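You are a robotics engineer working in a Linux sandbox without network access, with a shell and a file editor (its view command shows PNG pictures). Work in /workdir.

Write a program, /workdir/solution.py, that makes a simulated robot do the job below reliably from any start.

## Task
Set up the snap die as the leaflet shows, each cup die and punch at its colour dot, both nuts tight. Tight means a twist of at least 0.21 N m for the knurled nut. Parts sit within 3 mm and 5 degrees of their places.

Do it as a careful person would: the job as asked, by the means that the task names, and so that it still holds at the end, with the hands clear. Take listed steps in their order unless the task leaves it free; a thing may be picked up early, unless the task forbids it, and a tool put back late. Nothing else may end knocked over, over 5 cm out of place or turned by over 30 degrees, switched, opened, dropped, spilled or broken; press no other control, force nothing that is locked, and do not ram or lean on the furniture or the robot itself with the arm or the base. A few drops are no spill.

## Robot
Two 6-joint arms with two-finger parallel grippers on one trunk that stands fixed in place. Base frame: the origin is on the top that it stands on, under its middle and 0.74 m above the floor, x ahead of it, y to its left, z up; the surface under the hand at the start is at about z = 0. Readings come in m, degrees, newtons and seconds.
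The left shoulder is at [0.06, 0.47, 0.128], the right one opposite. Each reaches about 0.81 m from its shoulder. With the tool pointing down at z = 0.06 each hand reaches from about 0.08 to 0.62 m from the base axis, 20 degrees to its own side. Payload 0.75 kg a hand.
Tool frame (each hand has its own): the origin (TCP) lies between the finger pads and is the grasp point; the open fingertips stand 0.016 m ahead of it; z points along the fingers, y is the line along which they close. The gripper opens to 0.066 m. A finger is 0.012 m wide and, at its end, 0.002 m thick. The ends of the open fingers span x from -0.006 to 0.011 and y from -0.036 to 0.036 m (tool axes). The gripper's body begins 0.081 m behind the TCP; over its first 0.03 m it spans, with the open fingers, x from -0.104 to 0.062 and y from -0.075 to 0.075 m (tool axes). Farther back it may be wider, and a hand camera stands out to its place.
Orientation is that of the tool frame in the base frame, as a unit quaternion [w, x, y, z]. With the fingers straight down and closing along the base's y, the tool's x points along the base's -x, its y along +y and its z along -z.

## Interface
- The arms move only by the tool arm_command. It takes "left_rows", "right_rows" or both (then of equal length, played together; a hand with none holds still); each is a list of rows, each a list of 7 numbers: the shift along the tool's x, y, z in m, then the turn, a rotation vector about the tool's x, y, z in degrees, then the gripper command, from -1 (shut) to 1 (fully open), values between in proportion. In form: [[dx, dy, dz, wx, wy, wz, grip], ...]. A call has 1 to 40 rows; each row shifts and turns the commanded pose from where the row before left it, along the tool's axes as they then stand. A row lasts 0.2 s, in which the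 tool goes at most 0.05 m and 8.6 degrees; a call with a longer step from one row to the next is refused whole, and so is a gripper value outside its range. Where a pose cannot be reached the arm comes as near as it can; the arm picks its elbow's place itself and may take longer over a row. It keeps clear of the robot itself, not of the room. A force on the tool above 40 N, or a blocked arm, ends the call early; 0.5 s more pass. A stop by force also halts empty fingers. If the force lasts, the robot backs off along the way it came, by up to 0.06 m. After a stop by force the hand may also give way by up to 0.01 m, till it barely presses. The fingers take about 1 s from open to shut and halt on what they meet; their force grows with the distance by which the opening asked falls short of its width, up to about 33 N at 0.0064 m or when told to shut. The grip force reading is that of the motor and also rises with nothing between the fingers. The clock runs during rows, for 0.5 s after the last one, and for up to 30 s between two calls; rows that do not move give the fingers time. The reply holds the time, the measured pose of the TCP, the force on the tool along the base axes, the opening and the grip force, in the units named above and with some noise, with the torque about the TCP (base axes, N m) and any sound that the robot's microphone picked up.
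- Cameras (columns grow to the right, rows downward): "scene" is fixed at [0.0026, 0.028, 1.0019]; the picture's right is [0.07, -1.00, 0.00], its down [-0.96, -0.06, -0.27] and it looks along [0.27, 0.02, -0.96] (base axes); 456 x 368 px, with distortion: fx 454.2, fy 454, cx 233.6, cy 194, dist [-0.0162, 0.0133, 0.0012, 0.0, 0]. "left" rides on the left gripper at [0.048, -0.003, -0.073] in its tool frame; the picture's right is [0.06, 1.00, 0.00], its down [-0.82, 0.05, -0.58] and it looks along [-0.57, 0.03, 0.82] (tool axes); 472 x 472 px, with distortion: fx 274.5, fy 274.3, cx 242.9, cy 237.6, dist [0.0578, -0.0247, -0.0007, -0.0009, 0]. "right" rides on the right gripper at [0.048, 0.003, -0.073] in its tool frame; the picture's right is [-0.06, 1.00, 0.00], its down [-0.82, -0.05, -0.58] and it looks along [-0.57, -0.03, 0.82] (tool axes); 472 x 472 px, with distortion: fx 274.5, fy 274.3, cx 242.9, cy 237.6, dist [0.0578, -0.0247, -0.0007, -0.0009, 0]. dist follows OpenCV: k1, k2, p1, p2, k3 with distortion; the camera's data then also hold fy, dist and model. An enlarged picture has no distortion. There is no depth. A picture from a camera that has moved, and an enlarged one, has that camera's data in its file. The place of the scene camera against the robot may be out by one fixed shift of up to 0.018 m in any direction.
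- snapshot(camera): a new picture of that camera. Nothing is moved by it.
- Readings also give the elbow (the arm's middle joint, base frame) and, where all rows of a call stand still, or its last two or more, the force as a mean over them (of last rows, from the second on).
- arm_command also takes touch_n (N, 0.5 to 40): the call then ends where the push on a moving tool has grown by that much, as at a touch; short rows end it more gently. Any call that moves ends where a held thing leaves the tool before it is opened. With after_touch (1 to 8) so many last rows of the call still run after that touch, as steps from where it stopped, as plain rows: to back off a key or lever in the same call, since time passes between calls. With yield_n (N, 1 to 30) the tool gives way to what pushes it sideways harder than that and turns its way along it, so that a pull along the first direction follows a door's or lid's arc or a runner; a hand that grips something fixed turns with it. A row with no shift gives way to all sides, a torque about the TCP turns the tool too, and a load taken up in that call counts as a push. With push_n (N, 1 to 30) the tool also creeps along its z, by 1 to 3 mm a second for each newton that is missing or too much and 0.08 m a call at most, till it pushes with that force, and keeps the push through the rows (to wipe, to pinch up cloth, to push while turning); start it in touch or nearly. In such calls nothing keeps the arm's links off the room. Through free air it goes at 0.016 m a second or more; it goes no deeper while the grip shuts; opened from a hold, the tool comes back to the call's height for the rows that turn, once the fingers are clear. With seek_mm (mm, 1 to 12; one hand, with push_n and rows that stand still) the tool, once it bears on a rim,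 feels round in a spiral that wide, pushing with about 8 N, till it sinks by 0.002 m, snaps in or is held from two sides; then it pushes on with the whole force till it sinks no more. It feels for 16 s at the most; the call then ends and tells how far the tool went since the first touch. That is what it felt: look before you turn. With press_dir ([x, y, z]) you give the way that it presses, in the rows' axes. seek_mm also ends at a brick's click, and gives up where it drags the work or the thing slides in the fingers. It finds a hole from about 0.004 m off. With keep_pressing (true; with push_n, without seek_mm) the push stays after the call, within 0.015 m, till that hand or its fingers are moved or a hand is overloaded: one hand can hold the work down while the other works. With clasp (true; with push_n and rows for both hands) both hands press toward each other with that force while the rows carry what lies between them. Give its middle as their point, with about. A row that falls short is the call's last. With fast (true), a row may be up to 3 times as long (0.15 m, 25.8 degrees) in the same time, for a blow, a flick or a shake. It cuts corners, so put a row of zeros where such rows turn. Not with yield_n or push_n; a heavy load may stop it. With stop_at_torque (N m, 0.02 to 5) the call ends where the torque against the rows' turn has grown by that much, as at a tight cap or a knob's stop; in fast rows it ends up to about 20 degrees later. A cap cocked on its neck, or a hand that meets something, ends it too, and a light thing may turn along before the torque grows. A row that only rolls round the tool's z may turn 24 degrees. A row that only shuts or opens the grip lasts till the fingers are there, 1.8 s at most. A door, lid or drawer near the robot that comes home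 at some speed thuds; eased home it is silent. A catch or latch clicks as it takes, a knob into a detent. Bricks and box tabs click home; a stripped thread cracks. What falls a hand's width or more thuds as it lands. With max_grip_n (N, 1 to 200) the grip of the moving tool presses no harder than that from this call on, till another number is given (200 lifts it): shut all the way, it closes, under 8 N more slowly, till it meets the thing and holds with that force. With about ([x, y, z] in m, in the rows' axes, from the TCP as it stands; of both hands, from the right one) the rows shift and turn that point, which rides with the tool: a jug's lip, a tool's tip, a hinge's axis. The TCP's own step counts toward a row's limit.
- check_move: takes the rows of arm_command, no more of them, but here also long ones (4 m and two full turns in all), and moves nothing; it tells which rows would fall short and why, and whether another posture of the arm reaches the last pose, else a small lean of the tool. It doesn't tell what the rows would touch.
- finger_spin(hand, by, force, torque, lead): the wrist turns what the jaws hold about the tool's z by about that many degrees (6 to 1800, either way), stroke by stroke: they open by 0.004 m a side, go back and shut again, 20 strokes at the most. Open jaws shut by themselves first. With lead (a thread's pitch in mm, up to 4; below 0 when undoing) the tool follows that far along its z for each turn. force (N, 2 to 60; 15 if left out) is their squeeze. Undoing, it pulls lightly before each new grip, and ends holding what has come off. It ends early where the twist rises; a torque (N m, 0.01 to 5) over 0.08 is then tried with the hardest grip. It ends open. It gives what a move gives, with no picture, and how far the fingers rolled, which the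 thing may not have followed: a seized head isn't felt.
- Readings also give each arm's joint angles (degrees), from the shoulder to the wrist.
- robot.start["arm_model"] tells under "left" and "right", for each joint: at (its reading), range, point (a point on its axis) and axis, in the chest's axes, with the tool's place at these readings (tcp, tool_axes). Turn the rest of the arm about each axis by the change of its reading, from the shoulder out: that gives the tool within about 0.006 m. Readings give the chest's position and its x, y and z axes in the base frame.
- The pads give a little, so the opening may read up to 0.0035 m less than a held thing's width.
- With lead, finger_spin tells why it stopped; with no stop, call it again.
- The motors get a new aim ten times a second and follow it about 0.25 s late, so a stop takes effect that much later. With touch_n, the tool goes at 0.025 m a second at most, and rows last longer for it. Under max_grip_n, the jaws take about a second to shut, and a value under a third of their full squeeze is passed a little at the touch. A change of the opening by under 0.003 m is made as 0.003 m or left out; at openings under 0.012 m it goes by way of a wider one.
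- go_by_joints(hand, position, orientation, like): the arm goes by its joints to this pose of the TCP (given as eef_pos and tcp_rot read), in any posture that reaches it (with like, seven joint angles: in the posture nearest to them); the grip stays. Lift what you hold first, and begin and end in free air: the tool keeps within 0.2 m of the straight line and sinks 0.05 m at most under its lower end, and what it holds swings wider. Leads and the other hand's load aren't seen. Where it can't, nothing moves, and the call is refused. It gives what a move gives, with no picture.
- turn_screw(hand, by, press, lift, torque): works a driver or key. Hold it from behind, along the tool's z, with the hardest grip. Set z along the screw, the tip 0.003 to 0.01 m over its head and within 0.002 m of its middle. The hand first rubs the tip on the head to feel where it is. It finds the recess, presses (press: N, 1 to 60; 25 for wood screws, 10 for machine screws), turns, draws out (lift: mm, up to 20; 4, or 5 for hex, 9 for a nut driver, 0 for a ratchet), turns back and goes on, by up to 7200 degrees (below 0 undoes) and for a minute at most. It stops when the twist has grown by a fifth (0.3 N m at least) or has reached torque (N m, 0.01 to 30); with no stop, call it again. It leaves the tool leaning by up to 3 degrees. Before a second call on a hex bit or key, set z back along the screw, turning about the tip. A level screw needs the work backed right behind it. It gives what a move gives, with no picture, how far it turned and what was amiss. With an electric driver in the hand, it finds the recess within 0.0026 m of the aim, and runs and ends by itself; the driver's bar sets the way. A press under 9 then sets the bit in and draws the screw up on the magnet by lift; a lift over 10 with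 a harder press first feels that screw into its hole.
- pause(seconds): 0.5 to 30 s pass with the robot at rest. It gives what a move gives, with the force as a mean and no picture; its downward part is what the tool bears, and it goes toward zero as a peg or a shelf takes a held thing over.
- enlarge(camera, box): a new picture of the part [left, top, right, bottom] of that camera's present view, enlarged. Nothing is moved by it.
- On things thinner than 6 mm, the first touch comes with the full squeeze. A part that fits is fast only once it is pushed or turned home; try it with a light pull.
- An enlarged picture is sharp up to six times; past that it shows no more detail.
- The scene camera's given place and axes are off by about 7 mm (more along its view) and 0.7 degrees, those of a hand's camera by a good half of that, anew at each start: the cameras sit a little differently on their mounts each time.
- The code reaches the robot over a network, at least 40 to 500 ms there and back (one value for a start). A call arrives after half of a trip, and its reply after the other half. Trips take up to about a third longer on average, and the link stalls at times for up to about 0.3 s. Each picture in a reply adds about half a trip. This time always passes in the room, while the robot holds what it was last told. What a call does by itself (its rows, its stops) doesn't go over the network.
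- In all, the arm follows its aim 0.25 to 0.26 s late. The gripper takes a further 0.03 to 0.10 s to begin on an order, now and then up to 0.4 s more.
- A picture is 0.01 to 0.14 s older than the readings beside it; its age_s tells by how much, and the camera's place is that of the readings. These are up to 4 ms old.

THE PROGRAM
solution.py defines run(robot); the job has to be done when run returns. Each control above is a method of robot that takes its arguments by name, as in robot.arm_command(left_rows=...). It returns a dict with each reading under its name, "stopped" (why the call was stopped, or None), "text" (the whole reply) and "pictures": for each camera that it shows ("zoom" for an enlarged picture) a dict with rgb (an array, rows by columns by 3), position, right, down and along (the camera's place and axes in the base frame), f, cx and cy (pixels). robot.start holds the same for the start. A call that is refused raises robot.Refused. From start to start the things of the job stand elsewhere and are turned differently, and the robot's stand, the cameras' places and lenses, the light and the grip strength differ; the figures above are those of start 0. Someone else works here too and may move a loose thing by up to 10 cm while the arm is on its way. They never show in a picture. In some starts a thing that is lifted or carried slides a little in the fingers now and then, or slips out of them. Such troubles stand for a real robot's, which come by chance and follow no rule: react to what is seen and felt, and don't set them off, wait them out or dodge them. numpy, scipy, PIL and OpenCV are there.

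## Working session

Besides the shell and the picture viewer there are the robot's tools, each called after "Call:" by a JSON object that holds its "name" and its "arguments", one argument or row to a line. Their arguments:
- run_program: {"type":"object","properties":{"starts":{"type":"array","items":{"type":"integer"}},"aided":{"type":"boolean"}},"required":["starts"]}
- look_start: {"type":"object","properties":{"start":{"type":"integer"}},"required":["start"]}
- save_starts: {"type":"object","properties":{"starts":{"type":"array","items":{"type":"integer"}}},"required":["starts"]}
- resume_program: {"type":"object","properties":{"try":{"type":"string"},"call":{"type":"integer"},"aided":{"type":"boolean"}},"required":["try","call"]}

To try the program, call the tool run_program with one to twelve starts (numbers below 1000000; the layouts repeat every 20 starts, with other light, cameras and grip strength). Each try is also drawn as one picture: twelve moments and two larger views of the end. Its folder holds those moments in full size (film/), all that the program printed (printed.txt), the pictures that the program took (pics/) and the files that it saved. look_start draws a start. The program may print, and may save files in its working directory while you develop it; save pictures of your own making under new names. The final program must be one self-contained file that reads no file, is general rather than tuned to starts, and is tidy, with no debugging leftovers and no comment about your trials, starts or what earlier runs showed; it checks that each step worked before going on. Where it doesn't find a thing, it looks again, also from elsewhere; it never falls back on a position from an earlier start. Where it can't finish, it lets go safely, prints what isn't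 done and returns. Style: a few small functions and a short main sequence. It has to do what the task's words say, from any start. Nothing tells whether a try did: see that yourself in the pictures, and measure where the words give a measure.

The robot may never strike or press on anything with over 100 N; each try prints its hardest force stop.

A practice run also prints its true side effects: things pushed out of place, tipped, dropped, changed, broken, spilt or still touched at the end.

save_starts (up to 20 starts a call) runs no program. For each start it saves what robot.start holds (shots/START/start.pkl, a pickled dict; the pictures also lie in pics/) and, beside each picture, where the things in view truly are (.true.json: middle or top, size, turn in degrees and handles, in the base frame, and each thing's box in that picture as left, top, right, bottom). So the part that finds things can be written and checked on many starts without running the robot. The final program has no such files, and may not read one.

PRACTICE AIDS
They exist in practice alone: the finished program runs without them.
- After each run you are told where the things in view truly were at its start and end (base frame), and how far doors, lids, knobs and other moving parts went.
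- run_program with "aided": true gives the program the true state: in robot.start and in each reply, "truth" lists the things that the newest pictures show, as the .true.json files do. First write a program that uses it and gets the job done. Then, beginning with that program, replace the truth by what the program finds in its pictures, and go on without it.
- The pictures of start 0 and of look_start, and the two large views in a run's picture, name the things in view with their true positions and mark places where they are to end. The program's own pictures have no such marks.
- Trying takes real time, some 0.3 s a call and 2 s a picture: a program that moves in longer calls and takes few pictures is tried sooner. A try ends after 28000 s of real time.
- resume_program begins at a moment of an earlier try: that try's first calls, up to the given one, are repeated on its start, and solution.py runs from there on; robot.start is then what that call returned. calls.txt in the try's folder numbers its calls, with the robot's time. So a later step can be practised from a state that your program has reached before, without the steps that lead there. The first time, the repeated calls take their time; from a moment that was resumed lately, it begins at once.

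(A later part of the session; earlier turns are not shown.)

```bash
cd /workdir; grep -v -E 'learn|  reach' runs/017_start0/log.txt | cut -c1-170 | sed -n 1,175p
```

```text
42/119 find nut 0.87 E(1.9 -0.7 -2.1) t11:0
42/119 find spring 0.83 E(-0.3 0.8 -0.0) t2:0
42/119 find red punch 0.81 E(-0.7 -0.5 -2.0) t3:0
42/119 find edge guide 0.79 E(0.6 4.6 -8.0) t11:10
42/119 find punch plate 0.79 E(-0.2 0.3 0.1) t5:4
42/119 find spring 0.78 E(1.8 0.3 1.7) t2:0
42/119 find nut 0.75 E(0.8 0.5 0.3) t10:0
42/119 find green punch 0.69 E(-0.4 -0.2 -0.5) t2:0
42/119 find yellow punch 0.65 E(132.8 36.4 0.5) t1:0
42/119 find yellow cup die 0.59 E(-0.4 -0.2 -0.2) t3:0
42/119 find red cup die 0.44 E(-0.4 -0.2 -1.0) t7:0
42/119 find green cup die 0.41 E(-1.3 -0.2 -2.7) t2:0
42/119 == green cup die [-97.1 302.9 23.9]
45/160 inspect 0.71 0.65 E(-0.3 0.0 -0.7) t0:0
45/160 move left True 0.29 [-94.8 300.5 37.3] [-0.0 -0.0 -1.0] [-6.5 -36.6 53.5]
47/164 track 0.20 E(0.2 0.2 -0.6) t0:0
49/168 grasp [1.1 0.2 -1.0 -0.0 -0.0 -0.2]
51/171 lifted 18.30 [2.7 -0.0 29.5]
53/178 inhand 0.88 24.92 [-0.1 -0.0 0.3 0.1 0.3 -0.0]
53/178 die 0.73 54.61 [0.4 -0.6 0.1 0.0 -0.0 -0.3]
53/178 lineup [-0.8 0.0 -12.5 -0.2 -0.4 -0.6] E(0.1 -0.6 0.1) t0:1
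56/183 inhand 0.86 24.10 [-0.0 -0.0 0.2 0.0 0.2 0.0]
56/183 die 0.83 53.60 [0.2 -0.4 0.1 0.0 0.0 -0.1]
56/183 lineup [-0.4 0.4 0.6 0.1 0.1 0.3] E(0.6 0.2 -0.1) t0:1
57/186 lower True [-8.0 -33.5 28.7] [-2.4 2.3 -2.2]
58/204 seek [-7.3 -34.2 18.8] the left tool went since the first touch: [-0.0005, 0.0001, -0.0013]
62/210 die 0.61 89.32 [-1.4 -0.6 -0.0 0.0 -0.0 0.4]
62/210 seated 0.62 0.75 [0.3 0.2 -0.6 -0.1 0.3 0.0] E(0.8 -0.7 -0.5) t0:0
62/210 == red cup die [-119.1 229.3 25.5]
65/217 inspect 0.79 0.73 E(-0.4 0.3 -0.5) t0:0
65/217 move left True 0.11 [-119.9 226.3 37.5] [-0.0 -0.0 -1.0] [-10.6 30.5 53.5]
67/221 track 0.68 E(-0.6 0.1 -0.6) t0:0
70/228 grasp [0.1 -0.1 -0.7 -0.1 -0.3 -0.3]
72/231 lifted 18.30 [2.9 -0.0 29.2]
74/236 inhand 0.81 20.42 [0.4 -0.1 -2.4 0.0 -0.3 -0.0]
74/236 die 0.62 73.57 [-1.6 -0.6 0.1 0.0 -0.0 0.7]
74/236 lineup [-3.2 -3.7 -11.1 0.0 -0.1 0.1] E(0.1 1.0 2.7) t0:0
77/242 inhand 0.76 18.26 [0.6 -0.1 -2.5 -0.0 0.2 0.0]
77/242 die 0.71 75.84 [-1.5 -0.7 0.1 0.0 -0.0 0.6]
77/242 lineup [-0.4 -0.1 -0.7 -0.4 0.1 -0.2] E(0.5 1.2 2.4) t0:0
78/244 lower False [-9.6 33.9 23.8] [-0.9 -0.5 1.5]
82/251 die 0.73 90.79 [-1.8 -0.2 0.0 -0.0 0.0 0.6]
82/251 seated 0.68 0.77 [0.6 0.0 2.5 -0.2 0.8 -0.0] E(-0.1 0.7 -0.5) t0:0
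82/251 == yellow cup die [-123.2 178.9 26.3]
85/258 inspect 0.73 0.67 E(-0.2 0.6 -0.6) t0:0
85/258 move left True 0.03 [-126.0 178.6 37.4] [-0.0 0.0 -1.0] [-12.1 -2.3 53.5]
87/262 track 0.63 E(-0.2 0.4 -0.4) t0:0
90/269 grasp [0.0 -0.3 -0.4 -0.0 0.1 -0.2]
92/272 lifted 18.30 [2.9 -0.0 28.9]
94/277 inhand 0.78 19.75 [-0.2 -0.0 0.1 0.0 0.2 -0.0]
94/277 die 0.54 50.88 [-1.5 -1.2 0.1 0.0 0.0 0.4]
94/277 lineup [-2.7 -1.8 -8.7 -0.6 0.5 -0.2] E(0.1 -0.6 -0.7) t1:1
99/288 inhand 0.79 20.18 [0.9 -0.0 -2.9 0.0 -0.3 -0.0]
99/288 die 0.57 48.94 [-1.6 -0.8 0.4 0.0 0.0 0.5]
99/288 lineup [-0.8 -0.5 -0.5 0.2 -0.8 0.1] E(0.3 0.7 2.4) t1:1
100/290 lower True [-8.7 -0.5 32.7] [-0.3 0.8 -0.8]
101/309 seek [-8.6 -0.4 22.6] the left tool went since the first touch: [0.0, 0.0, -0.0003]
105/314 die 0.67 97.59 [-1.5 -0.5 0.2 -0.0 -0.0 0.6]
105/314 seated 0.61 0.68 [0.7 -0.6 2.0 0.5 1.3 0.0] E(-0.5 0.4 -1.3) t0:6
105/314 == edge guide [-149.4 -116.4 5.0]
109/333 inspect 0.84 0.74 E(0.8 2.1 -2.5) t9:10
109/333 move left True 0.71 [-149.5 -121.9 23.2] [-0.0 0.1 -1.0] [26.5 -3.2 55.7]
112/346 track 0.81 E(0.8 -0.6 0.7) t10:10
117/359 grasp [-0.5 1.2 -1.1 -0.2 0.2 0.0]
119/362 lifted 13.50 [4.4 -0.0 20.7]
121/367 inhand 0.77 31.60 [0.1 -0.1 1.7 -0.0 1.2 0.1]
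121/367 die 0.49 47.84 [-1.6 -1.3 0.6 0.0 0.0 0.3]
121/367 lineup [3.3 -1.3 -7.7 -1.3 -0.1 -0.3] E(0.1 -1.1 0.4) t1:2
124/373 inhand 0.76 30.58 [-0.0 -0.1 1.7 -0.0 1.3 0.1]
124/373 die 0.51 47.81 [-1.4 -1.1 0.8 0.0 0.0 0.3]
124/373 lineup [0.1 -0.3 -0.4 -0.0 -0.1 0.2] E(0.5 -0.7 0.3) t0:0
125/375 lower False [26.9 -1.8 35.7] [3.3 -3.6 1.3]
129/381 die 0.53 67.18 [-1.7 -3.0 -0.0 0.0 -0.0 0.7]
129/381 seated 0.85 0.95 [0.7 -0.1 -0.7 -0.2 0.5 -0.1] E(-0.7 -0.7 -0.0) t0:0
129/381 == spring [-40.2 129.3 33.7]
132/389 inspect 0.71 0.65 E(0.2 -0.1 -0.6) t0:0
132/389 move left True 0.01 [-39.8 126.6 45.9] [-0.0 0.0 -1.0] [-7.9 80.9 73.0]
134/394 track 0.66 E(-0.1 -0.1 -0.5) t0:0
137/401 grasp [0.1 0.8 -1.6 0.2 0.0 0.0]
139/404 lifted 20.70 [3.6 0.0 38.6]
141/408 inhand 0.71 25.16 [0.4 0.3 3.8 -0.1 -17.5 0.0]
141/408 die 0.41 54.06 [-1.8 -2.8 0.3 0.0 -0.0 0.7]
141/408 lineup [-6.6 -0.7 -9.4 5.4 16.5 -0.5] E(0.4 -0.1 -3.9) t17:0
146/420 inhand 0.66 24.73 [0.3 -0.1 -0.6 0.0 0.2 -0.0]
146/420 die 0.56 35.61 [-1.4 -3.0 0.3 -0.0 -0.0 0.8]
146/420 lineup [6.5 -1.3 -3.2 -5.7 -16.9 0.2] E(-0.6 0.0 -0.0) t18:18
150/428 inhand 0.67 23.20 [0.3 0.2 4.0 -0.1 -17.4 -0.0]
150/428 die 0.41 53.89 [-1.4 -2.7 0.7 0.0 -0.0 0.6]
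150/428 lineup [-7.5 2.0 3.6 5.7 16.9 -0.2] E(0.7 0.5 -3.4) t18:0
156/442 inhand 0.66 24.56 [0.2 -0.0 -0.4 -0.1 0.3 0.0]
156/442 die 0.59 38.89 [-1.5 -2.9 0.4 -0.0 0.0 0.9]
156/442 lineup [6.5 -1.8 -4.9 -5.7 -17.0 0.2] E(-0.8 0.5 0.7) t18:18
159/452 lower False [-10.5 81.8 35.9] [0.5 -0.6 2.5]
163/458 die 0.57 55.04 [-1.3 -2.6 0.1 -0.0 -0.0 1.0]
163/458 seated 0.62 0.77 [-0.4 -0.0 0.7 -0.1 -0.8 0.0] E(0.2 0.3 -0.4) t0:0
163/458 == spring [-42.3 129.8 32.0]
165/463 inspect 0.07 0.01 E(-13.3 46.3 -22.5) t0:0
167/467 inspect 0.09 0.03 E(-25.6 27.7 -22.5) t0:0
167/467 find spring 0.86 E(0.5 1.0 -0.7) t1:0
167/467 TROUBLE it is not where it was
167/467 == spring [-10.5 83.0 53.3]
169/473 inspect 0.90 0.84 E(0.2 1.3 -0.6) t0:0
169/473 move left True 0.50 [-10.8 83.5 69.6] [-0.3 -0.0 -1.0] [-7.9 -87.5 74.8]
171/477 track 0.70 E(0.5 0.2 -0.5) t0:0
173/482 grasp [-0.8 0.8 -2.2 0.0 0.2 -0.3]
176/486 lifted 20.70 [10.5 0.0 38.0]
178/490 inhand 0.51 15.89 [0.3 -0.0 -0.1 0.2 -0.3 -0.0]
178/490 die 0.64 44.05 [-0.9 -2.6 1.1 0.0 -0.0 0.4]
178/490 lineup [-1.1 -2.7 -10.0 -0.1 -0.2 -1.1] E(0.8 -0.0 -0.4) t0:1
183/501 inhand 0.60 18.94 [1.6 0.2 4.0 0.1 -24.1 0.0]
183/501 die 0.60 41.76 [-1.4 -2.4 1.5 0.0 0.0 0.6]
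183/501 lineup [-3.3 8.5 1.9 22.3 8.2 0.4] E(0.7 0.5 -3.8) t24:1
189/515 inhand 0.55 19.12 [0.1 0.1 0.2 -0.2 -0.1 0.1]
189/515 die 0.34 13.94 [-0.5 -2.2 0.5 -0.0 -0.0 0.3]
189/515 lineup [19.5 -39.5 17.1 -24.0 -9.0 0.1] E(0.4 -0.1 -1.3) t26:26
195/530 inhand 0.56 16.45 [1.4 0.1 4.3 0.1 -24.1 0.0]
195/530 die 0.60 41.33 [-1.1 -2.5 1.2 0.0 0.0 0.4]
195/530 lineup [-3.8 7.7 3.4 22.1 8.1 -0.1] E(0.1 0.1 -4.6) t24:1
201/546 lower True [-24.5 -51.1 76.5] [-0.2 2.2 -1.9]
202/557 seek [-30.8 -54.7 31.6] the left tool went since the first touch: [-0.004, -0.0046, -0.0124] / stopped in row 2 (left hand): it sank and bears again, or is held f
206/563 die 0.34 25.11 [-1.2 -3.1 0.2 0.0 0.0 0.4]
206/563 seated 0.14 0.12 [-0.0 -0.1 1.4 0.1 -0.0 0.0] E(25.5 -21.6 13.7) t0:90
208/568 die 0.45 62.33 [-1.1 -2.9 -0.4 -0.0 -0.0 0.6]
208/568 seated 0.22 0.18 [-0.1 -0.0 -1.1 0.1 0.0 -0.0] E(25.8 -21.9 12.1) t0:90
210/575 die 0.34 24.43 [-3.5 -3.7 -2.0 0.0 0.0 1.8]
210/575 seated 0.19 0.07 [0.0 -0.1 10.8 -0.0 -0.1 0.0] E(25.8 -21.9 12.1) t0:90
210/575 TROUBLE it does not sit right
216/594 find spring 0.75 E(-0.4 -0.7 -1.4) t107:90
216/594 == spring [-34.4 -66.7 39.6]
219/614 inspect 0.67 0.52 E(2.6 -0.2 -9.4) t87:90
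219/614 move left True 6.87 [-36.3 -61.5 42.7] [0.5 -0.2 -0.8] [-2.6 -81.1 67.2]
223/639 track 0.55 E(4.5 -1.0 -11.6) t88:90
226/646 grasp [-1.6 2.8 -10.7 1.0 0.6 0.0]
229/650 lifted 19.50 [-28.9 -0.0 7.8]
231/658 inhand 0.54 12.17 [3.2 -0.1 -4.6 -0.3 -16.0 -0.1]
231/658 die 0.66 21.35 [-2.5 -5.0 -0.1 0.0 -0.0 0.0]
231/658 lineup [-6.4 -7.9 -40.5 16.4 -10.4 -0.5] E(-8.1 -8.4 3.2) t161:171
237/672 inhand 0.36 4.18 [0.2 -0.1 -4.9 -0.1 23.7 0.0]
237/672 die 0.54 29.30 [-1.9 -3.1 0.3 -0.0 -0.0 1.0]
237/672 lineup [11.9 13.8 3.2 -30.6 25.1 1.4] E(-22.0 -25.1 -2.2) t140:120
243/686 inhand 0.36 3.57 [-1.0 -0.1 -5.5 -0.1 -23.1 -0.1]
243/686 die 0.40 3.57 [-2.8 -3.2 0.6 0.0 -0.0 1.4]
243/686 lineup [-8.9 -12.6 7.7 36.2 -29.6 0.3] E(-18.8 -23.3 20.3) t133:82
249/701 inhand 0.47 8.52 [-0.5 0.0 -6.2 0.3 -17.0 -0.1]
249/701 die 0.53 30.67 [-1.7 -3.0 0.0 0.0 -0.0 0.8]
249/701 lineup [-0.7 -0.5 -0.6 -5.2 3.5 -0.2] E(-19.5 -23.6 -4.7) t174:128
254/714 lower False [-7.8 -87.7 79.0] [0.3 -0.2 1.6]
258/719 die 0.43 25.56 [-1.8 -3.3 -0.1 0.0 -0.0 0.8]
258/719 seated 0.14 0.19 [0.1 0.1 -1.0 0.1 -0.0 -0.0] E(-13.6 -30.4 12.4) t0:90
260/724 die 0.65 25.83 [-1.4 -2.3 2.0 -0.0 -0.0 0.7]
260/724 seated 0.16 0.06 [-0.6 -0.1 14.2 0.2 -1.3 -0.0] E(-13.4 -29.4 14.5) t0:90
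262/728 die 0.60 25.16 [-1.2 -2.2 -0.2 0.0 -0.0 0.4]
262/728 seated 0.14 0.18 [-0.0 0.1 -0.8 -0.0 0.0 0.0] E(-13.6 -29.2 12.3) t0:90
262/728 TROUBLE it does not sit right
269/752 find spring 0.88 E(0.1 0.2 0.3) t88:90
269/752 == spring [5.1 -57.8 41.3]
272/772 inspect 0.83 0.77 E(-0.4 1.4 0.6) t89:90
272/772 move left True 5.60 [6.1 -50.6 53.0] [0.5 -0.0 -0.9] [-2.9 -80.4 67.4]
275/796 track 0.78 E(1.0 0.4 0.4) t91:90
278/803 grasp [-0.9 2.5 -7.5 0.8 -0.2 -0.6]
281/806 lifted 19.20 [-26.1 -0.0 6.6]
284/816 inhand 0.69 19.87 [-1.1 0.1 -0.4 -0.1 -12.6 -0.0]
284/816 die 0.74 18.36 [-1.6 -3.8 -0.3 0.0 -0.0 0.2]
284/816 lineup [-2.3 -4.4 -16.8 10.3 -8.1 0.4] E(-2.2 -2.4 -0.4) t167:173
290/830 inhand 0.65 17.55 [-0.4 0.2 -0.8 0.3 -18.0 -0.0]
290/830 die 0.67 24.16 [-1.5 -2.8 0.5 -0.0 -0.0 0.5]
290/830 lineup [-0.4 -0.6 -0.1 4.1 -4.0 0.5] E(-0.9 -1.9 0.2) t174:179
291/832   >> stopped in row 5 (left hand): the held thing left the tool; the commanded pose is now the measured one stopped in row 5 (left hand): the held thing left the 
291/832 TROUBLE it slipped out of the fingers
299/856 find spring 0.89 E(-0.3 -1.0 2.9) t1:180
299/856 == spring [-9.3 -90.0 56.9]
301/861 inspect 0.90 0.84 E(1.6 -0.7 -0.4) t0:180
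301/861 move right True 0.13 [-8.3 -88.6 69.0] [-0.1 -0.0 -1.0] [-8.8 -86.5 74.4]
303/866 track 0.73 E(0.4 0.7 -0.3) t0:180
305/870 grasp [-0.2 -0.1 -0.7 -0.2 -0.1 0.2]
```

View /workdir/runs/017_start0/film.png

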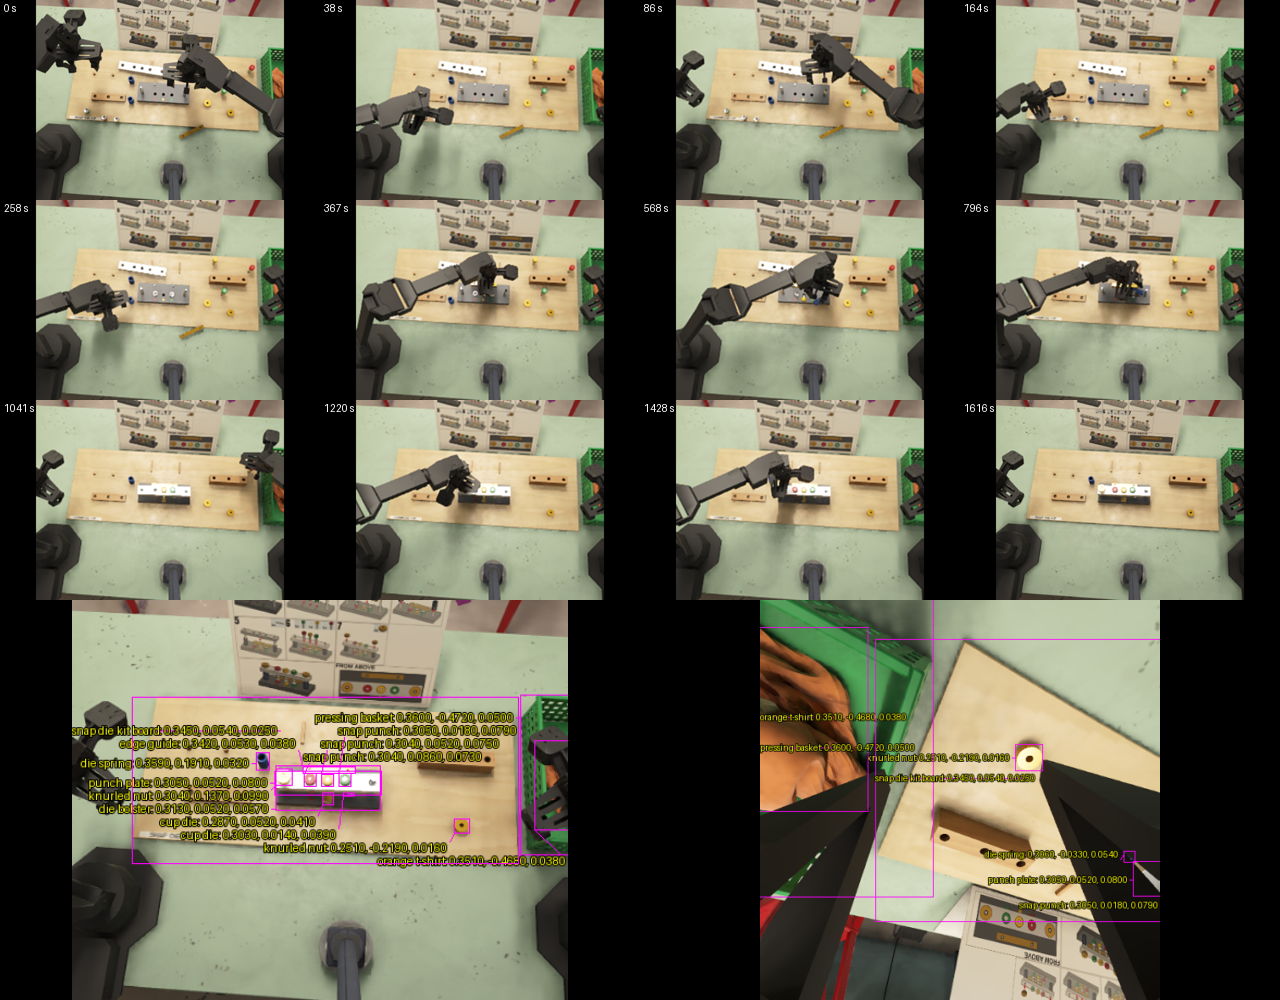

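```bash
cd /workdir; grep -v -E 'learn|  reach' runs/017_start0/log.txt | cut -c1-190 | sed -n 176,330p
```

```text
307/872 lifted 20.70 [6.4 0.0 38.1]
309/877 inhand 0.59 20.31 [-0.2 0.0 -1.1 -0.3 -0.6 0.0]
309/877 die 0.56 92.77 [-1.6 -3.2 -0.1 -0.0 -0.0 0.6]
309/877 lineup [0.9 0.5 -13.8 -0.4 -0.2 -0.2] E(0.4 0.1 1.1) t0:180
312/883 inhand 0.63 23.04 [-0.3 0.0 -1.1 -0.0 -0.7 -0.0]
312/883 die 0.55 87.84 [-1.8 -2.7 -0.0 -0.0 0.0 0.7]
312/883 lineup [-0.7 0.3 -2.4 -0.4 0.3 0.3] E(-0.3 -0.2 0.8) t0:180
313/888 lower False [-8.7 -87.2 35.3] [-0.5 -1.4 2.8]
317/893 die 0.44 89.64 [-1.9 -2.3 -0.5 -0.0 -0.0 0.6]
317/893 seated 0.60 0.76 [0.1 -0.1 0.7 1.1 0.2 0.0] E(-0.1 -0.4 -1.0) t0:180
317/893 == punch plate [101.8 96.3 23.1]
321/906 inspect 0.67 0.61 E(-0.6 -0.7 -0.7) t5:4
321/906 move left True 0.04 [100.4 93.1 34.7] [-0.1 0.1 -1.0] [-9.9 -5.4 100.5]
323/911 track 0.80 E(-0.4 -0.2 -0.2) t5:4
326/918 grasp [0.2 0.2 -2.8 -0.0 -0.1 0.4]
329/922 lifted 35.70 [2.6 0.0 20.9]
331/927 die 0.35 14.29 [-0.9 -2.7 0.1 -0.0 -0.0 0.8]
333/931 inhand 0.72 59.34 [-0.4 0.1 -1.9 0.1 0.4 -0.2]
333/931 die 0 0 [-1.9 -2.3 0.0 0.0 0.0 0.6]
333/931 lineup [-1.3 0.1 -13.9 -0.3 0.0 -0.1] E(0.4 -0.5 0.3) t0:0
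335/934 inhand 0.70 57.32 [-0.4 0.1 -1.9 0.1 0.4 -0.1]
335/934 die 0.68 11.05 [-1.4 -2.7 -0.2 0.0 0.0 0.5]
335/934 lineup [0.5 -0.1 1.4 -0.1 -0.1 -0.1] E(-0.3 -0.3 0.1) t0:0
336/937 lower False [-10.0 -2.8 76.7] [-0.1 -0.7 0.6]
340/942 die 0.66 90.08 [-1.8 -2.2 0.1 0.0 0.0 0.5]
340/942 seated 0.66 0.59 [-0.5 -0.0 -2.4 -2.0 -0.4 -0.0] E(0.2 0.7 4.1) t0:3
340/942 == yellow punch [148.1 -204.5 54.4]
343/954 inspect 0.82 0.76 E(0.0 0.9 0.0) t0:0
343/954 move right True 1.15 [147.3 -204.7 65.2] [-0.4 0.0 -0.9] [-10.7 -3.8 114.3]
345/960 track 0.79 E(-0.1 1.0 -0.1) t0:0
348/967 grasp [-0.2 -0.6 -1.6 0.3 -0.2 0.0]
350/969 lifted 20.40 [20.7 -0.0 53.9]
352/974 inhand 0.61 25.45 [-0.5 0.1 -0.1 -0.0 -0.9 -0.0]
352/974 die 0.47 43.88 [-2.0 -1.1 -2.7 -0.0 -0.0 1.0]
352/974 lineup [0.1 2.7 -14.4 -0.1 0.6 0.5] E(0.6 1.0 0.7) t1:1
355/980 inhand 0.59 23.24 [-0.5 0.0 -0.3 -0.0 -0.2 0.0]
355/980 die 0.55 55.50 [-2.0 -1.2 -3.1 -0.0 -0.0 1.2]
355/980 lineup [0.1 0.0 -2.5 0.2 -0.1 0.1] E(-0.0 0.7 0.4) t0:1
356/984 lower False [-10.0 -1.6 56.0] [0.1 0.7 1.1]
360/989 die 0.49 54.97 [-1.9 -1.4 -2.4 -0.0 -0.0 0.8]
360/989 seated 0.62 0.78 [0.0 -0.0 -0.9 -0.1 -0.1 0.0] E(0.1 1.5 0.6) t0:3
360/989 == green punch [15.1 -240.9 53.4]
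362/996 inspect 0.86 0.80 E(-0.2 -0.1 0.0) t0:0
362/996 move right True 0.72 [14.7 -241.3 64.7] [-0.3 0.0 -1.0] [-9.5 -35.7 111.3]
364/1002 track 0.78 E(-0.5 -0.4 0.0) t0:0
366/1006 grasp [0.5 -0.4 -0.8 0.2 -0.2 0.0]
368/1009 lifted 20.70 [14.3 0.0 54.6]
370/1014 inhand 0.66 28.19 [-1.4 -0.1 -0.4 0.3 -0.6 -0.0]
370/1014 die 0.54 73.56 [-2.0 -1.4 -1.9 0.0 -0.0 0.7]
370/1014 lineup [-0.2 -0.7 -10.0 0.1 1.1 0.2] E(0.1 1.2 0.1) t1:1
373/1020 inhand 0.65 27.19 [-1.1 -0.2 -0.6 0.4 -0.3 -0.0]
373/1020 die 0.53 69.28 [-2.0 -2.0 -1.1 0.0 -0.0 0.7]
373/1020 lineup [0.7 0.5 0.0 0.2 -0.2 -0.3] E(-0.1 0.6 0.9) t0:1
374/1023 lower False [-10.0 -35.9 58.7] [0.5 2.2 2.2]
378/1028 die 0.55 100.25 [-2.2 -2.1 -0.4 -0.0 -0.0 0.7]
378/1028 seated 0.70 0.82 [-0.3 0.3 2.0 -1.0 -0.7 -0.0] E(0.3 0.8 -1.4) t0:3
378/1028 == red punch [123.4 -354.5 51.9]
380/1036 inspect 0.87 0.81 E(-0.6 0.0 -0.2) t0:0
380/1036 move right True 1.60 [120.6 -353.7 64.9] [-0.4 -0.0 -0.9] [-11.5 30.2 113.7]
382/1041 track 0.82 E(-0.1 -0.1 -0.5) t0:0
384/1046 grasp [-0.7 -0.5 -2.3 0.1 -0.0 0.1]
387/1050 lifted 20.40 [21.6 -0.0 53.7]
389/1056 inhand 0.67 29.80 [-0.3 0.0 0.2 0.0 -0.2 -0.0]
389/1056 die 0.47 45.29 [-2.8 -2.0 -1.4 0.0 -0.0 0.5]
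389/1056 lineup [1.8 3.0 -10.0 0.9 0.4 -0.2] E(-0.1 0.3 0.6) t1:1
391/1059 inhand 0.63 26.56 [-0.3 -0.0 0.2 0.0 -0.2 0.0]
391/1059 die 0.50 46.96 [-3.0 -1.8 -1.2 0.0 -0.0 0.3]
391/1059 lineup [0.1 -0.2 1.3 -0.1 0.0 -0.1] E(-0.3 1.3 0.5) t0:0
392/1062 lower True [-10.3 31.4 87.3] [0.8 -0.3 -0.4]
393/1065 lower False [-10.0 32.5 62.5] [-1.1 -1.5 1.4]
397/1071 die 0.41 38.24 [-2.6 -2.2 -0.9 0.0 -0.0 0.3]
397/1071 seated 0.68 0.79 [-0.1 0.0 -4.3 -0.3 -0.2 -0.0] E(0.3 1.7 3.1) t0:3
397/1071 == nut [-29.5 -179.8 18.7]
400/1084 inspect 0.95 0.87 E(0.3 -1.0 -0.2) t0:0
400/1084 move left True 2.12 [-32.9 -179.8 30.7] [-0.5 0.0 -0.9] [-12.1 85.9 118.0]
402/1090 track 1.00 E(1.0 -1.3 0.3) t0:0
405/1097 grasp [-0.5 1.3 -4.8 0.5 0.2 -0.0]
408/1101 lifted 26.70 [9.2 -0.0 20.4]
410/1107 inhand 0.75 24.72 [-0.9 -0.1 -1.3 0.0 -0.1 0.0]
410/1107 die 0.39 23.72 [-2.1 -3.7 0.1 0.0 -0.0 0.4]
410/1107 lineup [-0.2 1.5 -15.3 0.4 0.1 0.0] E(0.2 -0.7 0.4) t0:0
414/1115 inhand 0.84 30.38 [-1.2 -0.0 -1.1 0.1 -0.1 -0.0]
414/1115 die 0.36 18.09 [-1.5 -3.1 -0.1 -0.0 0.0 0.6]
414/1115 lineup [-0.2 0.2 0.2 0.2 -0.3 -0.1] E(0.2 -0.5 -0.1) t0:1
415/1118 lower True [-10.6 81.1 99.3] [0.5 -3.8 -1.6]
419/1124 die 0.43 31.96 [-1.9 -3.0 0.6 0.0 -0.0 0.8]
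427/1142   grip [-0.1 0.1 1.7] 27.00 12.00 [12.0 4.0 3.0]
428/1145 stroke 300.27 None [-0.4 -0.6 3.1] 26.70 [13.0 1.0 1.0] [1.2 -2.5 -0.2]
433/1156   grip [-0.2 -0.6 0.3] 27.30 12.80 [-8.0 9.0 3.0]
434/1160 stroke 300.19 None [0.0 -0.8 1.5] 27.00 [1.0 0.0 2.0] [-0.6 0.7 2.6]
438/1169   grip [-0.0 0.3 0.7] 27.60 12.90 [11.0 5.0 -3.0]
439/1172 stroke 299.81 None [-0.9 -0.4 2.3] 27.00 [8.0 1.0 3.0] [-1.0 -0.6 0.3]
443/1180   grip [-0.2 0.6 0.7] 27.30 15.10 [12.0 -1.0 3.0]
444/1184 stroke 300.14 None [-0.8 -0.5 2.2] 27.00 [17.0 0.0 5.0] [1.5 -0.5 0.7]
447/1189   grip [-0.1 0.1 2.9] 27.60 17.40 [4.0 8.0 -1.0]
448/1193 stroke 299.78 None [-1.2 -0.2 4.0] 27.00 [6.0 -1.0 6.0] [0.2 0.5 0.3]
453/1204   grip [-0.2 0.7 1.4] 27.30 15.00 [-9.0 5.0 0.0]
454/1208 stroke 300.12 None [-1.2 -0.3 2.8] 27.00 [8.0 0.0 8.0] [0.8 -2.6 -0.8]
458/1217   grip [-0.2 0.4 0.5] 27.60 14.50 [-10.0 -12.0 0.0]
459/1220 stroke 300.03 None [-0.9 -0.3 1.6] 27.00 [11.0 0.0 3.0] [0.1 -1.0 -0.8]
464/1231   grip [-0.3 -0.1 1.1] 27.90 18.60 [3.0 -5.0 0.0]
465/1234   >> stopped in row 6 (left hand): the torque grew by the amount asked; the commanded pose is now the measured one stopped in row 6 (left hand): the torque grew by the amount asked;
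465/1234 stroke 112.12 stopped in row 6 (left hand): the torque grew by the amount asked; the commanded pose is now the measured one [1.4 -1.2 2.2] 27.30 [-15.0 -9.0 -16.0] [-1.3 2.0 -1.7]
471/1245   grip [1.0 -0.6 1.7] 27.90 32.80 [15.0 3.0 3.0]
472/1251   >> stopped in row 13 (left hand): the torque grew by the amount asked; the commanded pose is now the measured one stopped in row 13 (left hand): the torque grew by the amount aske
472/1251 stroke 33.91 stopped in row 13 (left hand): the torque grew by the amount asked; the commanded pose is now the measured one [1.1 -1.2 2.3] 26.70 [-6.0 -8.0 -8.0] [-0.6 1.8 -0.9]
479/1265   grip [0.0 -0.4 0.8] 27.00 33.00 [9.0 -1.0 9.0]
480/1270   >> stopped in row 15 (left hand): the torque grew by the amount asked; the commanded pose is now the measured one stopped in row 15 (left hand): the torque grew by the amount aske
480/1270 stroke 41.16 stopped in row 15 (left hand): the torque grew by the amount asked; the commanded pose is now the measured one [2.9 -3.2 2.2] 27.00 [-14.0 -6.0 -9.0] [-1.2 1.5 -1.8]
484/1276 die 0.44 34.10 [-3.7 0.1 -1.6 0.0 -0.0 0.8]
484/1276 seated 0.46 0.62 [0.5 -0.4 5.0 0.6 0.7 0.0] E(-1.9 3.0 -1.6) t0:0
486/1281 die 0.36 21.77 [-1.6 -3.2 -1.9 -0.0 -0.0 2.4]
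486/1281 seated 0.53 0.07 [0.3 -2.1 5.2 1.2 0.1 -0.0] E(-1.9 3.0 -1.6) t0:0
488/1287 die 0.45 97.52 [-1.9 2.2 0.8 -0.0 -0.0 0.5]
488/1287 seated 0.40 0.52 [0.5 -0.1 5.4 0.1 0.3 -0.0] E(0.4 5.1 0.8) t0:0
488/1287 TROUBLE it does not sit right
488/1287 == nut [-10.1 87.0 107.7]
490/1292 inspect 0.75 0.69 E(-0.4 0.1 -0.3) t0:0
490/1292 move left True 0.39 [-11.4 79.1 111.2] [0.0 0.0 -1.0] [-11.6 84.3 117.3]
492/1297 track 0.92 E(0.3 -0.2 -0.5) t0:0
495/1304 grasp [-0.6 0.4 -1.9 0.0 0.1 -0.1]
497/1308   >> stopped in row 5 (left hand): the held thing left the tool; the commanded pose is now the measured one stopped in row 5 (left hand): the held thing left the tool; the commanded
497/1308 lifted 0.00 [3.4 -0.0 21.4]
497/1308 TROUBLE it slipped out of the fingers
503/1326 find nut 0.81 E(1.3 0.7 -2.6) t5:0
503/1326 == nut [-9.9 82.6 98.9]
505/1338 inspect 0.84 0.78 E(0.2 0.1 -0.2) t0:0
505/1338 move left True 0.29 [-10.8 79.1 111.3] [0.0 -0.0 -1.0] [-10.6 84.1 117.3]
507/1343 track 0.90 E(0.2 -0.3 -0.5) t0:0
509/1348 grasp [-1.5 0.1 -1.6 0.0 -0.2 0.2]
511/1350   >> stopped in row 5 (left hand): the held thing left the tool; the commanded pose is now the measured one stopped in row 5 (left hand): the held thing left the tool; the commanded
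511/1350 lifted 0.00 [3.1 0.0 21.1]
511/1350 TROUBLE it slipped out of the fingers
517/1369 find nut 0.81 E(0.4 0.4 -1.7) t1:0
517/1369 == nut [-10.6 82.4 99.8]
519/1380 inspect 0.84 0.78 E(-0.3 -0.4 -0.2) t0:0
519/1380 move left True 0.36 [-11.3 78.6 111.3] [0.0 0.0 -1.0] [-10.6 84.1 117.3]
521/1385 track 0.86 E(-0.0 -0.3 -0.4) t0:0
523/1390 grasp [-0.7 -0.6 -0.6 -0.1 -0.4 0.2]
525/1393   >> stopped in row 5 (left hand): the held thing left the tool; the commanded pose is now the measured one stopped in row 5 (left hand): the held thing left the tool; the commanded
525/1393 lifted 0.00 [2.4 0.0 20.1]
525/1393 TROUBLE it slipped out of the fingers
531/1411 find nut 0.83 E(1.7 0.5 -4.2) t4:0
531/1411 == nut [-9.4 82.4 97.3]
533/1422 inspect 0.87 0.81 E(0.2 -0.3 -0.2) t0:0
533/1422 move left True 0.29 [-10.8 78.7 111.3] [0.0 -0.0 -1.0] [-10.6 84.1 117.3]
535/1428 track 0.86 E(0.1 -0.2 -0.4) t0:0
537/1432 grasp [-0.8 1.2 -1.8 -0.1 0.0 0.1]
539/1436   >> stopped in row 5 (left hand): the held thing left the tool; the commanded pose is now the measured one stopped in row 5 (left hand): the held thing left the tool; the commanded
539/1436 lifted 0.00 [4.2 -0.0 21.3]
539/1436 TROUBLE it slipped out of the fingers
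545/1454 find nut 0.82 E(0.9 0.9 -1.6) t4:0
545/1454 == nut [-10.2 82.9 99.9]
547/1465 inspect 0.85 0.79 E(0.4 0.5 -0.1) t0:0
547/1465 move left True 0.26 [-10.6 79.5 111.4] [0.0 -0.0 -1.0] [-10.6 84.1 117.3]
```

```bash
cd /workdir; f(){ grep -v -E 'learn|  reach' runs/017_start$1/log.txt | sed 's/stopped in row \([0-9]*\) ([a-z]* hand)/row\1/g; s/; the commanded pose is now the measured one//g' | cut -c1-150; }; f 3 | grep -n -E '==|TROUBLE|seated|seek|move|lower|stroke|grip|>>' | cut -d: -f2- | sed -n 1,130p
```

```text
42/120 == green cup die [-88.8 307.5 22.6]
45/160 move left True 0.76 [-87.6 309.1 39.1] [-0.3 -0.0 -1.0] [-8.1 -33.8 55.2]
61/195 lower False [-7.3 -34.2 22.9] [1.4 -1.4 1.5]
65/200 seated 0.66 0.82 [0.2 -0.1 0.1 -0.1 0.1 -0.0] E(-0.1 0.1 -0.5) t0:0
65/200 == red cup die [-109.4 256.3 26.7]
68/210 move left True 0.18 [-107.5 258.4 38.4] [-0.1 0.0 -1.0] [-6.9 33.0 54.4]
79/233 lower False [-7.6 34.5 22.5] [0.2 -1.7 1.3]
83/240 seated 0.65 0.82 [0.1 -0.2 0.3 0.3 -0.0 0.0] E(-0.0 0.3 -0.8) t0:0
83/240 == yellow cup die [-57.0 142.9 23.1]
86/247 move left True 0.42 [-56.8 145.1 39.2] [-0.3 0.0 -1.0] [-8.2 0.4 54.8]
97/270 lower False [-7.3 -0.2 22.7] [-0.3 -1.0 0.7]
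101/276 seated 0.65 0.78 [-0.2 -0.3 -0.9 -0.0 -0.2 -0.0] E(0.3 -0.3 0.7) t0:0
101/276 == edge guide [-118.5 58.9 11.8]
104/284 TROUBLE there is no way to take it and bring it to its place
104/284 == edge guide [-118.0 59.3 12.8]
106/292 move left True 1.45 [-114.2 59.4 27.8] [-0.5 0.0 -0.9] [28.2 3.2 59.1]
118/320 lower False [29.2 -0.1 34.2] [1.4 -2.8 0.2]
122/325 seated 0.77 0.77 [0.8 0.2 -0.2 -0.0 1.0 -0.5] E(-0.8 -0.5 -0.2) t0:0
122/325 == spring [137.2 372.9 32.3]
125/334 move left True 0.09 [136.2 369.6 47.2] [-0.1 -0.0 -1.0] [-7.9 83.1 73.8]
143/373 lower True [-7.7 87.1 109.0] [2.1 -4.4 1.3]
144/381 seek [1.0 96.1 79.3] the left tool went since the first touch: [0.0087, 0.009, -0.0244] / row2: it sank and bears again, or is held from two s
145/389 seek [0.6 97.5 76.7] the left tool went since the first touch: [-0.0002, 0.0012, -0.002] / row2: it sank and bears again, or is held from two 
162/427 lower True [-8.1 84.9 106.4] [-0.5 1.8 -1.9]
163/443 seek [-10.6 85.5 40.8] the left tool went since the first touch: [-0.0004, 0.0008, -0.0567]
167/449 seated 0.60 0.74 [-0.0 0.2 1.0 -0.3 -0.3 -0.0] E(0.4 0.2 -1.1) t0:0
167/449 == spring [-0.4 285.8 33.6]
170/457 move left True 2.12 [-0.1 288.1 48.6] [-0.5 0.0 -0.9] [-9.5 -81.6 74.8]
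193/510 lower False [-8.0 -85.1 35.2] [-1.0 3.4 3.3]
197/515 seated 0.65 0.83 [-0.2 -0.1 0.6 -0.7 -0.2 -0.0] E(0.2 0.5 -0.5) t0:0
197/515 == punch plate [141.5 90.1 23.4]
200/523 move left True 0.96 [140.9 90.2 36.3] [-0.3 -0.0 -0.9] [-7.1 -0.3 102.7]
214/551 lower False [-7.5 -0.8 78.0] [0.7 -1.2 -1.1]
218/556 seated 0.69 0.54 [-0.7 -0.2 0.4 0.4 -0.5 0.2] E(1.1 0.3 -0.2) t0:0
218/556 == yellow punch [66.6 -162.4 53.2]
221/569 move right True 0.35 [67.4 -158.8 62.9] [-0.0 -0.0 -1.0] [-6.3 3.3 111.8]
232/593 lower False [-7.5 0.1 58.3] [0.7 1.1 2.4]
236/599 seated 0.69 0.81 [-0.0 0.1 0.6 -0.1 -0.1 -0.0] E(0.1 -0.2 -0.7) t0:0
236/599 == green punch [106.9 -238.0 53.5]
238/607 move right True 0.27 [110.0 -236.9 63.0] [-0.0 -0.0 -1.0] [-5.6 -32.3 112.3]
250/634 lower False [-7.9 -33.8 57.9] [0.0 1.0 2.0]
254/640 seated 0.67 0.69 [-0.1 0.0 0.3 0.2 -0.4 -0.0] E(0.2 -0.4 -1.1) t0:0
254/640 == red punch [74.5 -366.4 54.0]
256/648 move right True 0.47 [74.5 -364.2 63.9] [-0.1 -0.0 -1.0] [-7.2 35.0 112.8]
270/681 lower False [-7.7 34.2 60.6] [0.8 1.5 1.6]
274/687 seated 0.66 0.77 [-0.1 0.1 -0.8 0.1 -0.2 0.0] E(0.3 -0.1 -0.5) t0:0
274/687 == nut [-96.4 -172.0 18.6]
276/694 move right True 0.54 [-97.4 -176.2 29.9] [-0.3 0.0 -1.0] [-7.7 84.8 118.7]
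292/730 lower True [-8.0 85.0 99.1] [0.1 -0.8 -6.6]
302/754   grip [0.1 -0.3 1.6] 26.60 9.40 [3.0 -1.0 3.0]
303/757 stroke 300.60 None [0.2 -0.2 2.5] 26.60 [-12.0 -10.0 -1.0] [-2.3 3.6 0.6]
306/763   grip [0.1 -0.0 2.7] 25.60 7.80 [-4.0 1.0 0.0]
307/768 stroke 299.45 None [-0.6 0.1 3.2] 25.60 [6.0 0.0 9.0] [0.5 -3.1 3.0]
311/776   grip [0.1 0.5 -0.0] 27.40 13.30 [-5.0 -5.0 2.0]
312/780 stroke 300.79 None [-1.1 0.4 1.2] 27.00 [15.0 3.0 7.0] [0.6 -1.8 3.2]
318/794   grip [-0.9 0.3 -0.8] 28.10 15.70 [2.0 4.0 4.0]
319/797 stroke 300.32 None [-0.6 0.1 0.4] 28.10 [18.0 11.0 6.0] [1.2 -1.5 3.6]
322/802   grip [-0.5 -0.0 1.5] 28.10 17.50 [-9.0 0.0 5.0]
323/806 stroke 299.37 None [-0.1 0.1 2.6] 28.10 [12.0 10.0 4.0] [2.2 -4.3 8.9]
327/814   grip [-0.6 -0.6 -0.2] 27.40 13.40 [8.0 7.0 4.0]
328/818 stroke 300.01 None [-0.1 -0.3 1.0] 27.00 [-11.0 11.0 3.0] [1.4 -0.4 4.9]
331/824   grip [-0.7 -1.4 2.0] 27.70 12.70 [13.0 4.0 -4.0]
332/828 stroke 299.18 None [1.3 -0.8 3.3] 27.40 [-13.0 -10.0 4.0] [-2.0 3.8 3.7]
336/837   grip [-0.6 0.1 -0.1] 28.10 16.30 [-2.0 -1.0 -2.0]
337/839   >> row6: the torque grew by the amount asked row6: the torque grew by the amount asked
337/839 stroke 101.78 row6: the torque grew by the amount asked [0.2 0.3 1.0] 27.40 [14.0 10.0 -11.0] [2.0 -3.3 1.3]
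340/843   grip [-0.0 0.3 0.8] 27.00 20.90 [-7.0 8.0 -4.0]
341/844   >> row3: the torque grew by the amount asked row3: the torque grew by the amount asked
341/844 stroke 5.07 row3: the torque grew by the amount asked [0.2 0.3 0.8] 27.00 [15.0 -5.0 -8.0] [0.6 -0.9 0.9]
344/848   grip [-0.2 0.2 1.2] 27.00 20.90 [19.0 1.0 -2.0]
345/850   >> row3: the torque grew by the amount asked row3: the torque grew by the amount asked
345/850 stroke 5.55 row3: the torque grew by the amount asked [0.5 0.1 1.2] 27.00 [11.0 -4.0 -5.0] [0.6 -1.5 1.9]
349/855 seated 0.67 0.22 [-0.0 0.2 0.4 -0.2 -0.3 0.0] E(-0.7 0.3 0.2) t0:0
349/855 == nut [-82.0 -290.8 16.2]
352/865 move right True 0.16 [-79.8 -288.6 28.5] [-0.0 0.0 -1.0] [-6.2 -83.7 116.7]
364/890 lower True [-8.3 -85.7 99.2] [1.5 1.6 2.7]
373/906   grip [0.2 -0.3 1.4] 26.60 7.30 [-8.0 11.0 -2.0]
374/909 stroke 300.54 None [1.1 -1.0 3.3] 25.60 [-11.0 13.0 1.0] [1.1 1.6 0.9]
378/918   grip [0.3 -0.3 1.1] 27.70 12.80 [10.0 -6.0 0.0]
379/923 stroke 301.79 None [1.1 -1.2 2.3] 27.00 [-4.0 18.0 4.0] [0.6 1.2 1.6]
383/932   grip [0.1 -0.6 1.2] 27.70 12.70 [12.0 -6.0 3.0]
384/935 stroke 300.90 None [1.2 -1.8 2.6] 27.00 [-3.0 15.0 5.0] [2.5 4.0 1.1]
390/946 TROUBLE the grip missed it on its post
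390/946 == nut [-8.3 -85.7 108.7]
392/950 move right True 0.01 [-23.1 -87.4 120.9] [-0.1 0.0 -1.0] [-11.0 -86.0 116.8]
398/962   >> row5: the held thing left the tool row5: the held thing left the tool
398/962 TROUBLE it slipped out of the fingers
404/982 == nut [-24.7 -87.2 102.2]
406/988 move right True 0.25 [-23.0 -84.8 112.7] [-0.1 0.0 -1.0] [-6.9 -85.1 117.7]
413/1003   >> row5: the held thing left the tool row5: the held thing left the tool
413/1003 TROUBLE it slipped out of the fingers
419/1020 == nut [-25.4 -87.0 102.8]
423/1031 move right True 0.25 [-23.7 -84.2 112.7] [-0.1 0.0 -1.0] [-7.3 -84.8 117.7]
429/1046   >> row5: the held thing left the tool row5: the held thing left the tool
429/1046 TROUBLE it slipped out of the fingers
435/1062 == nut [-25.1 -87.0 102.1]
437/1068 move right True 0.24 [-23.1 -84.9 112.7] [-0.1 0.0 -1.0] [-6.9 -85.1 117.7]
444/1083   >> row5: the held thing left the tool row5: the held thing left the tool
444/1083 TROUBLE it slipped out of the fingers
450/1099 == nut [-25.0 -87.3 102.0]
452/1105 move right True 0.25 [-22.4 -84.7 112.7] [-0.1 0.0 -1.0] [-6.9 -85.1 117.7]
458/1119   >> row5: the held thing left the tool row5: the held thing left the tool
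458/1119 TROUBLE it slipped out of the fingers
464/1135 == nut [-24.8 -87.2 101.5]
468/1146 move right True 0.31 [-24.9 -83.6 112.7] [-0.1 0.0 -1.0] [-8.0 -84.6 117.7]
474/1162   >> row5: the held thing left the tool row5: the held thing left the tool
474/1162 TROUBLE it slipped out of the fingers
480/1178 == nut [-24.9 -87.5 102.0]
484/1188 move right True 0.30 [-25.2 -83.7 112.8] [-0.1 0.0 -1.0] [-8.0 -84.6 117.7]
491/1206   >> row5: the held thing left the tool row5: the held thing left the tool
491/1206 TROUBLE it slipped out of the fingers
497/1222 == nut [-24.8 -86.7 102.8]
501/1232 move right True 0.27 [-25.2 -84.1 112.7] [-0.1 0.0 -1.0] [-8.0 -84.6 117.7]
507/1249   >> row5: the held thing left the tool row5: the held thing left the tool
507/1249 TROUBLE it slipped out of the fingers
```

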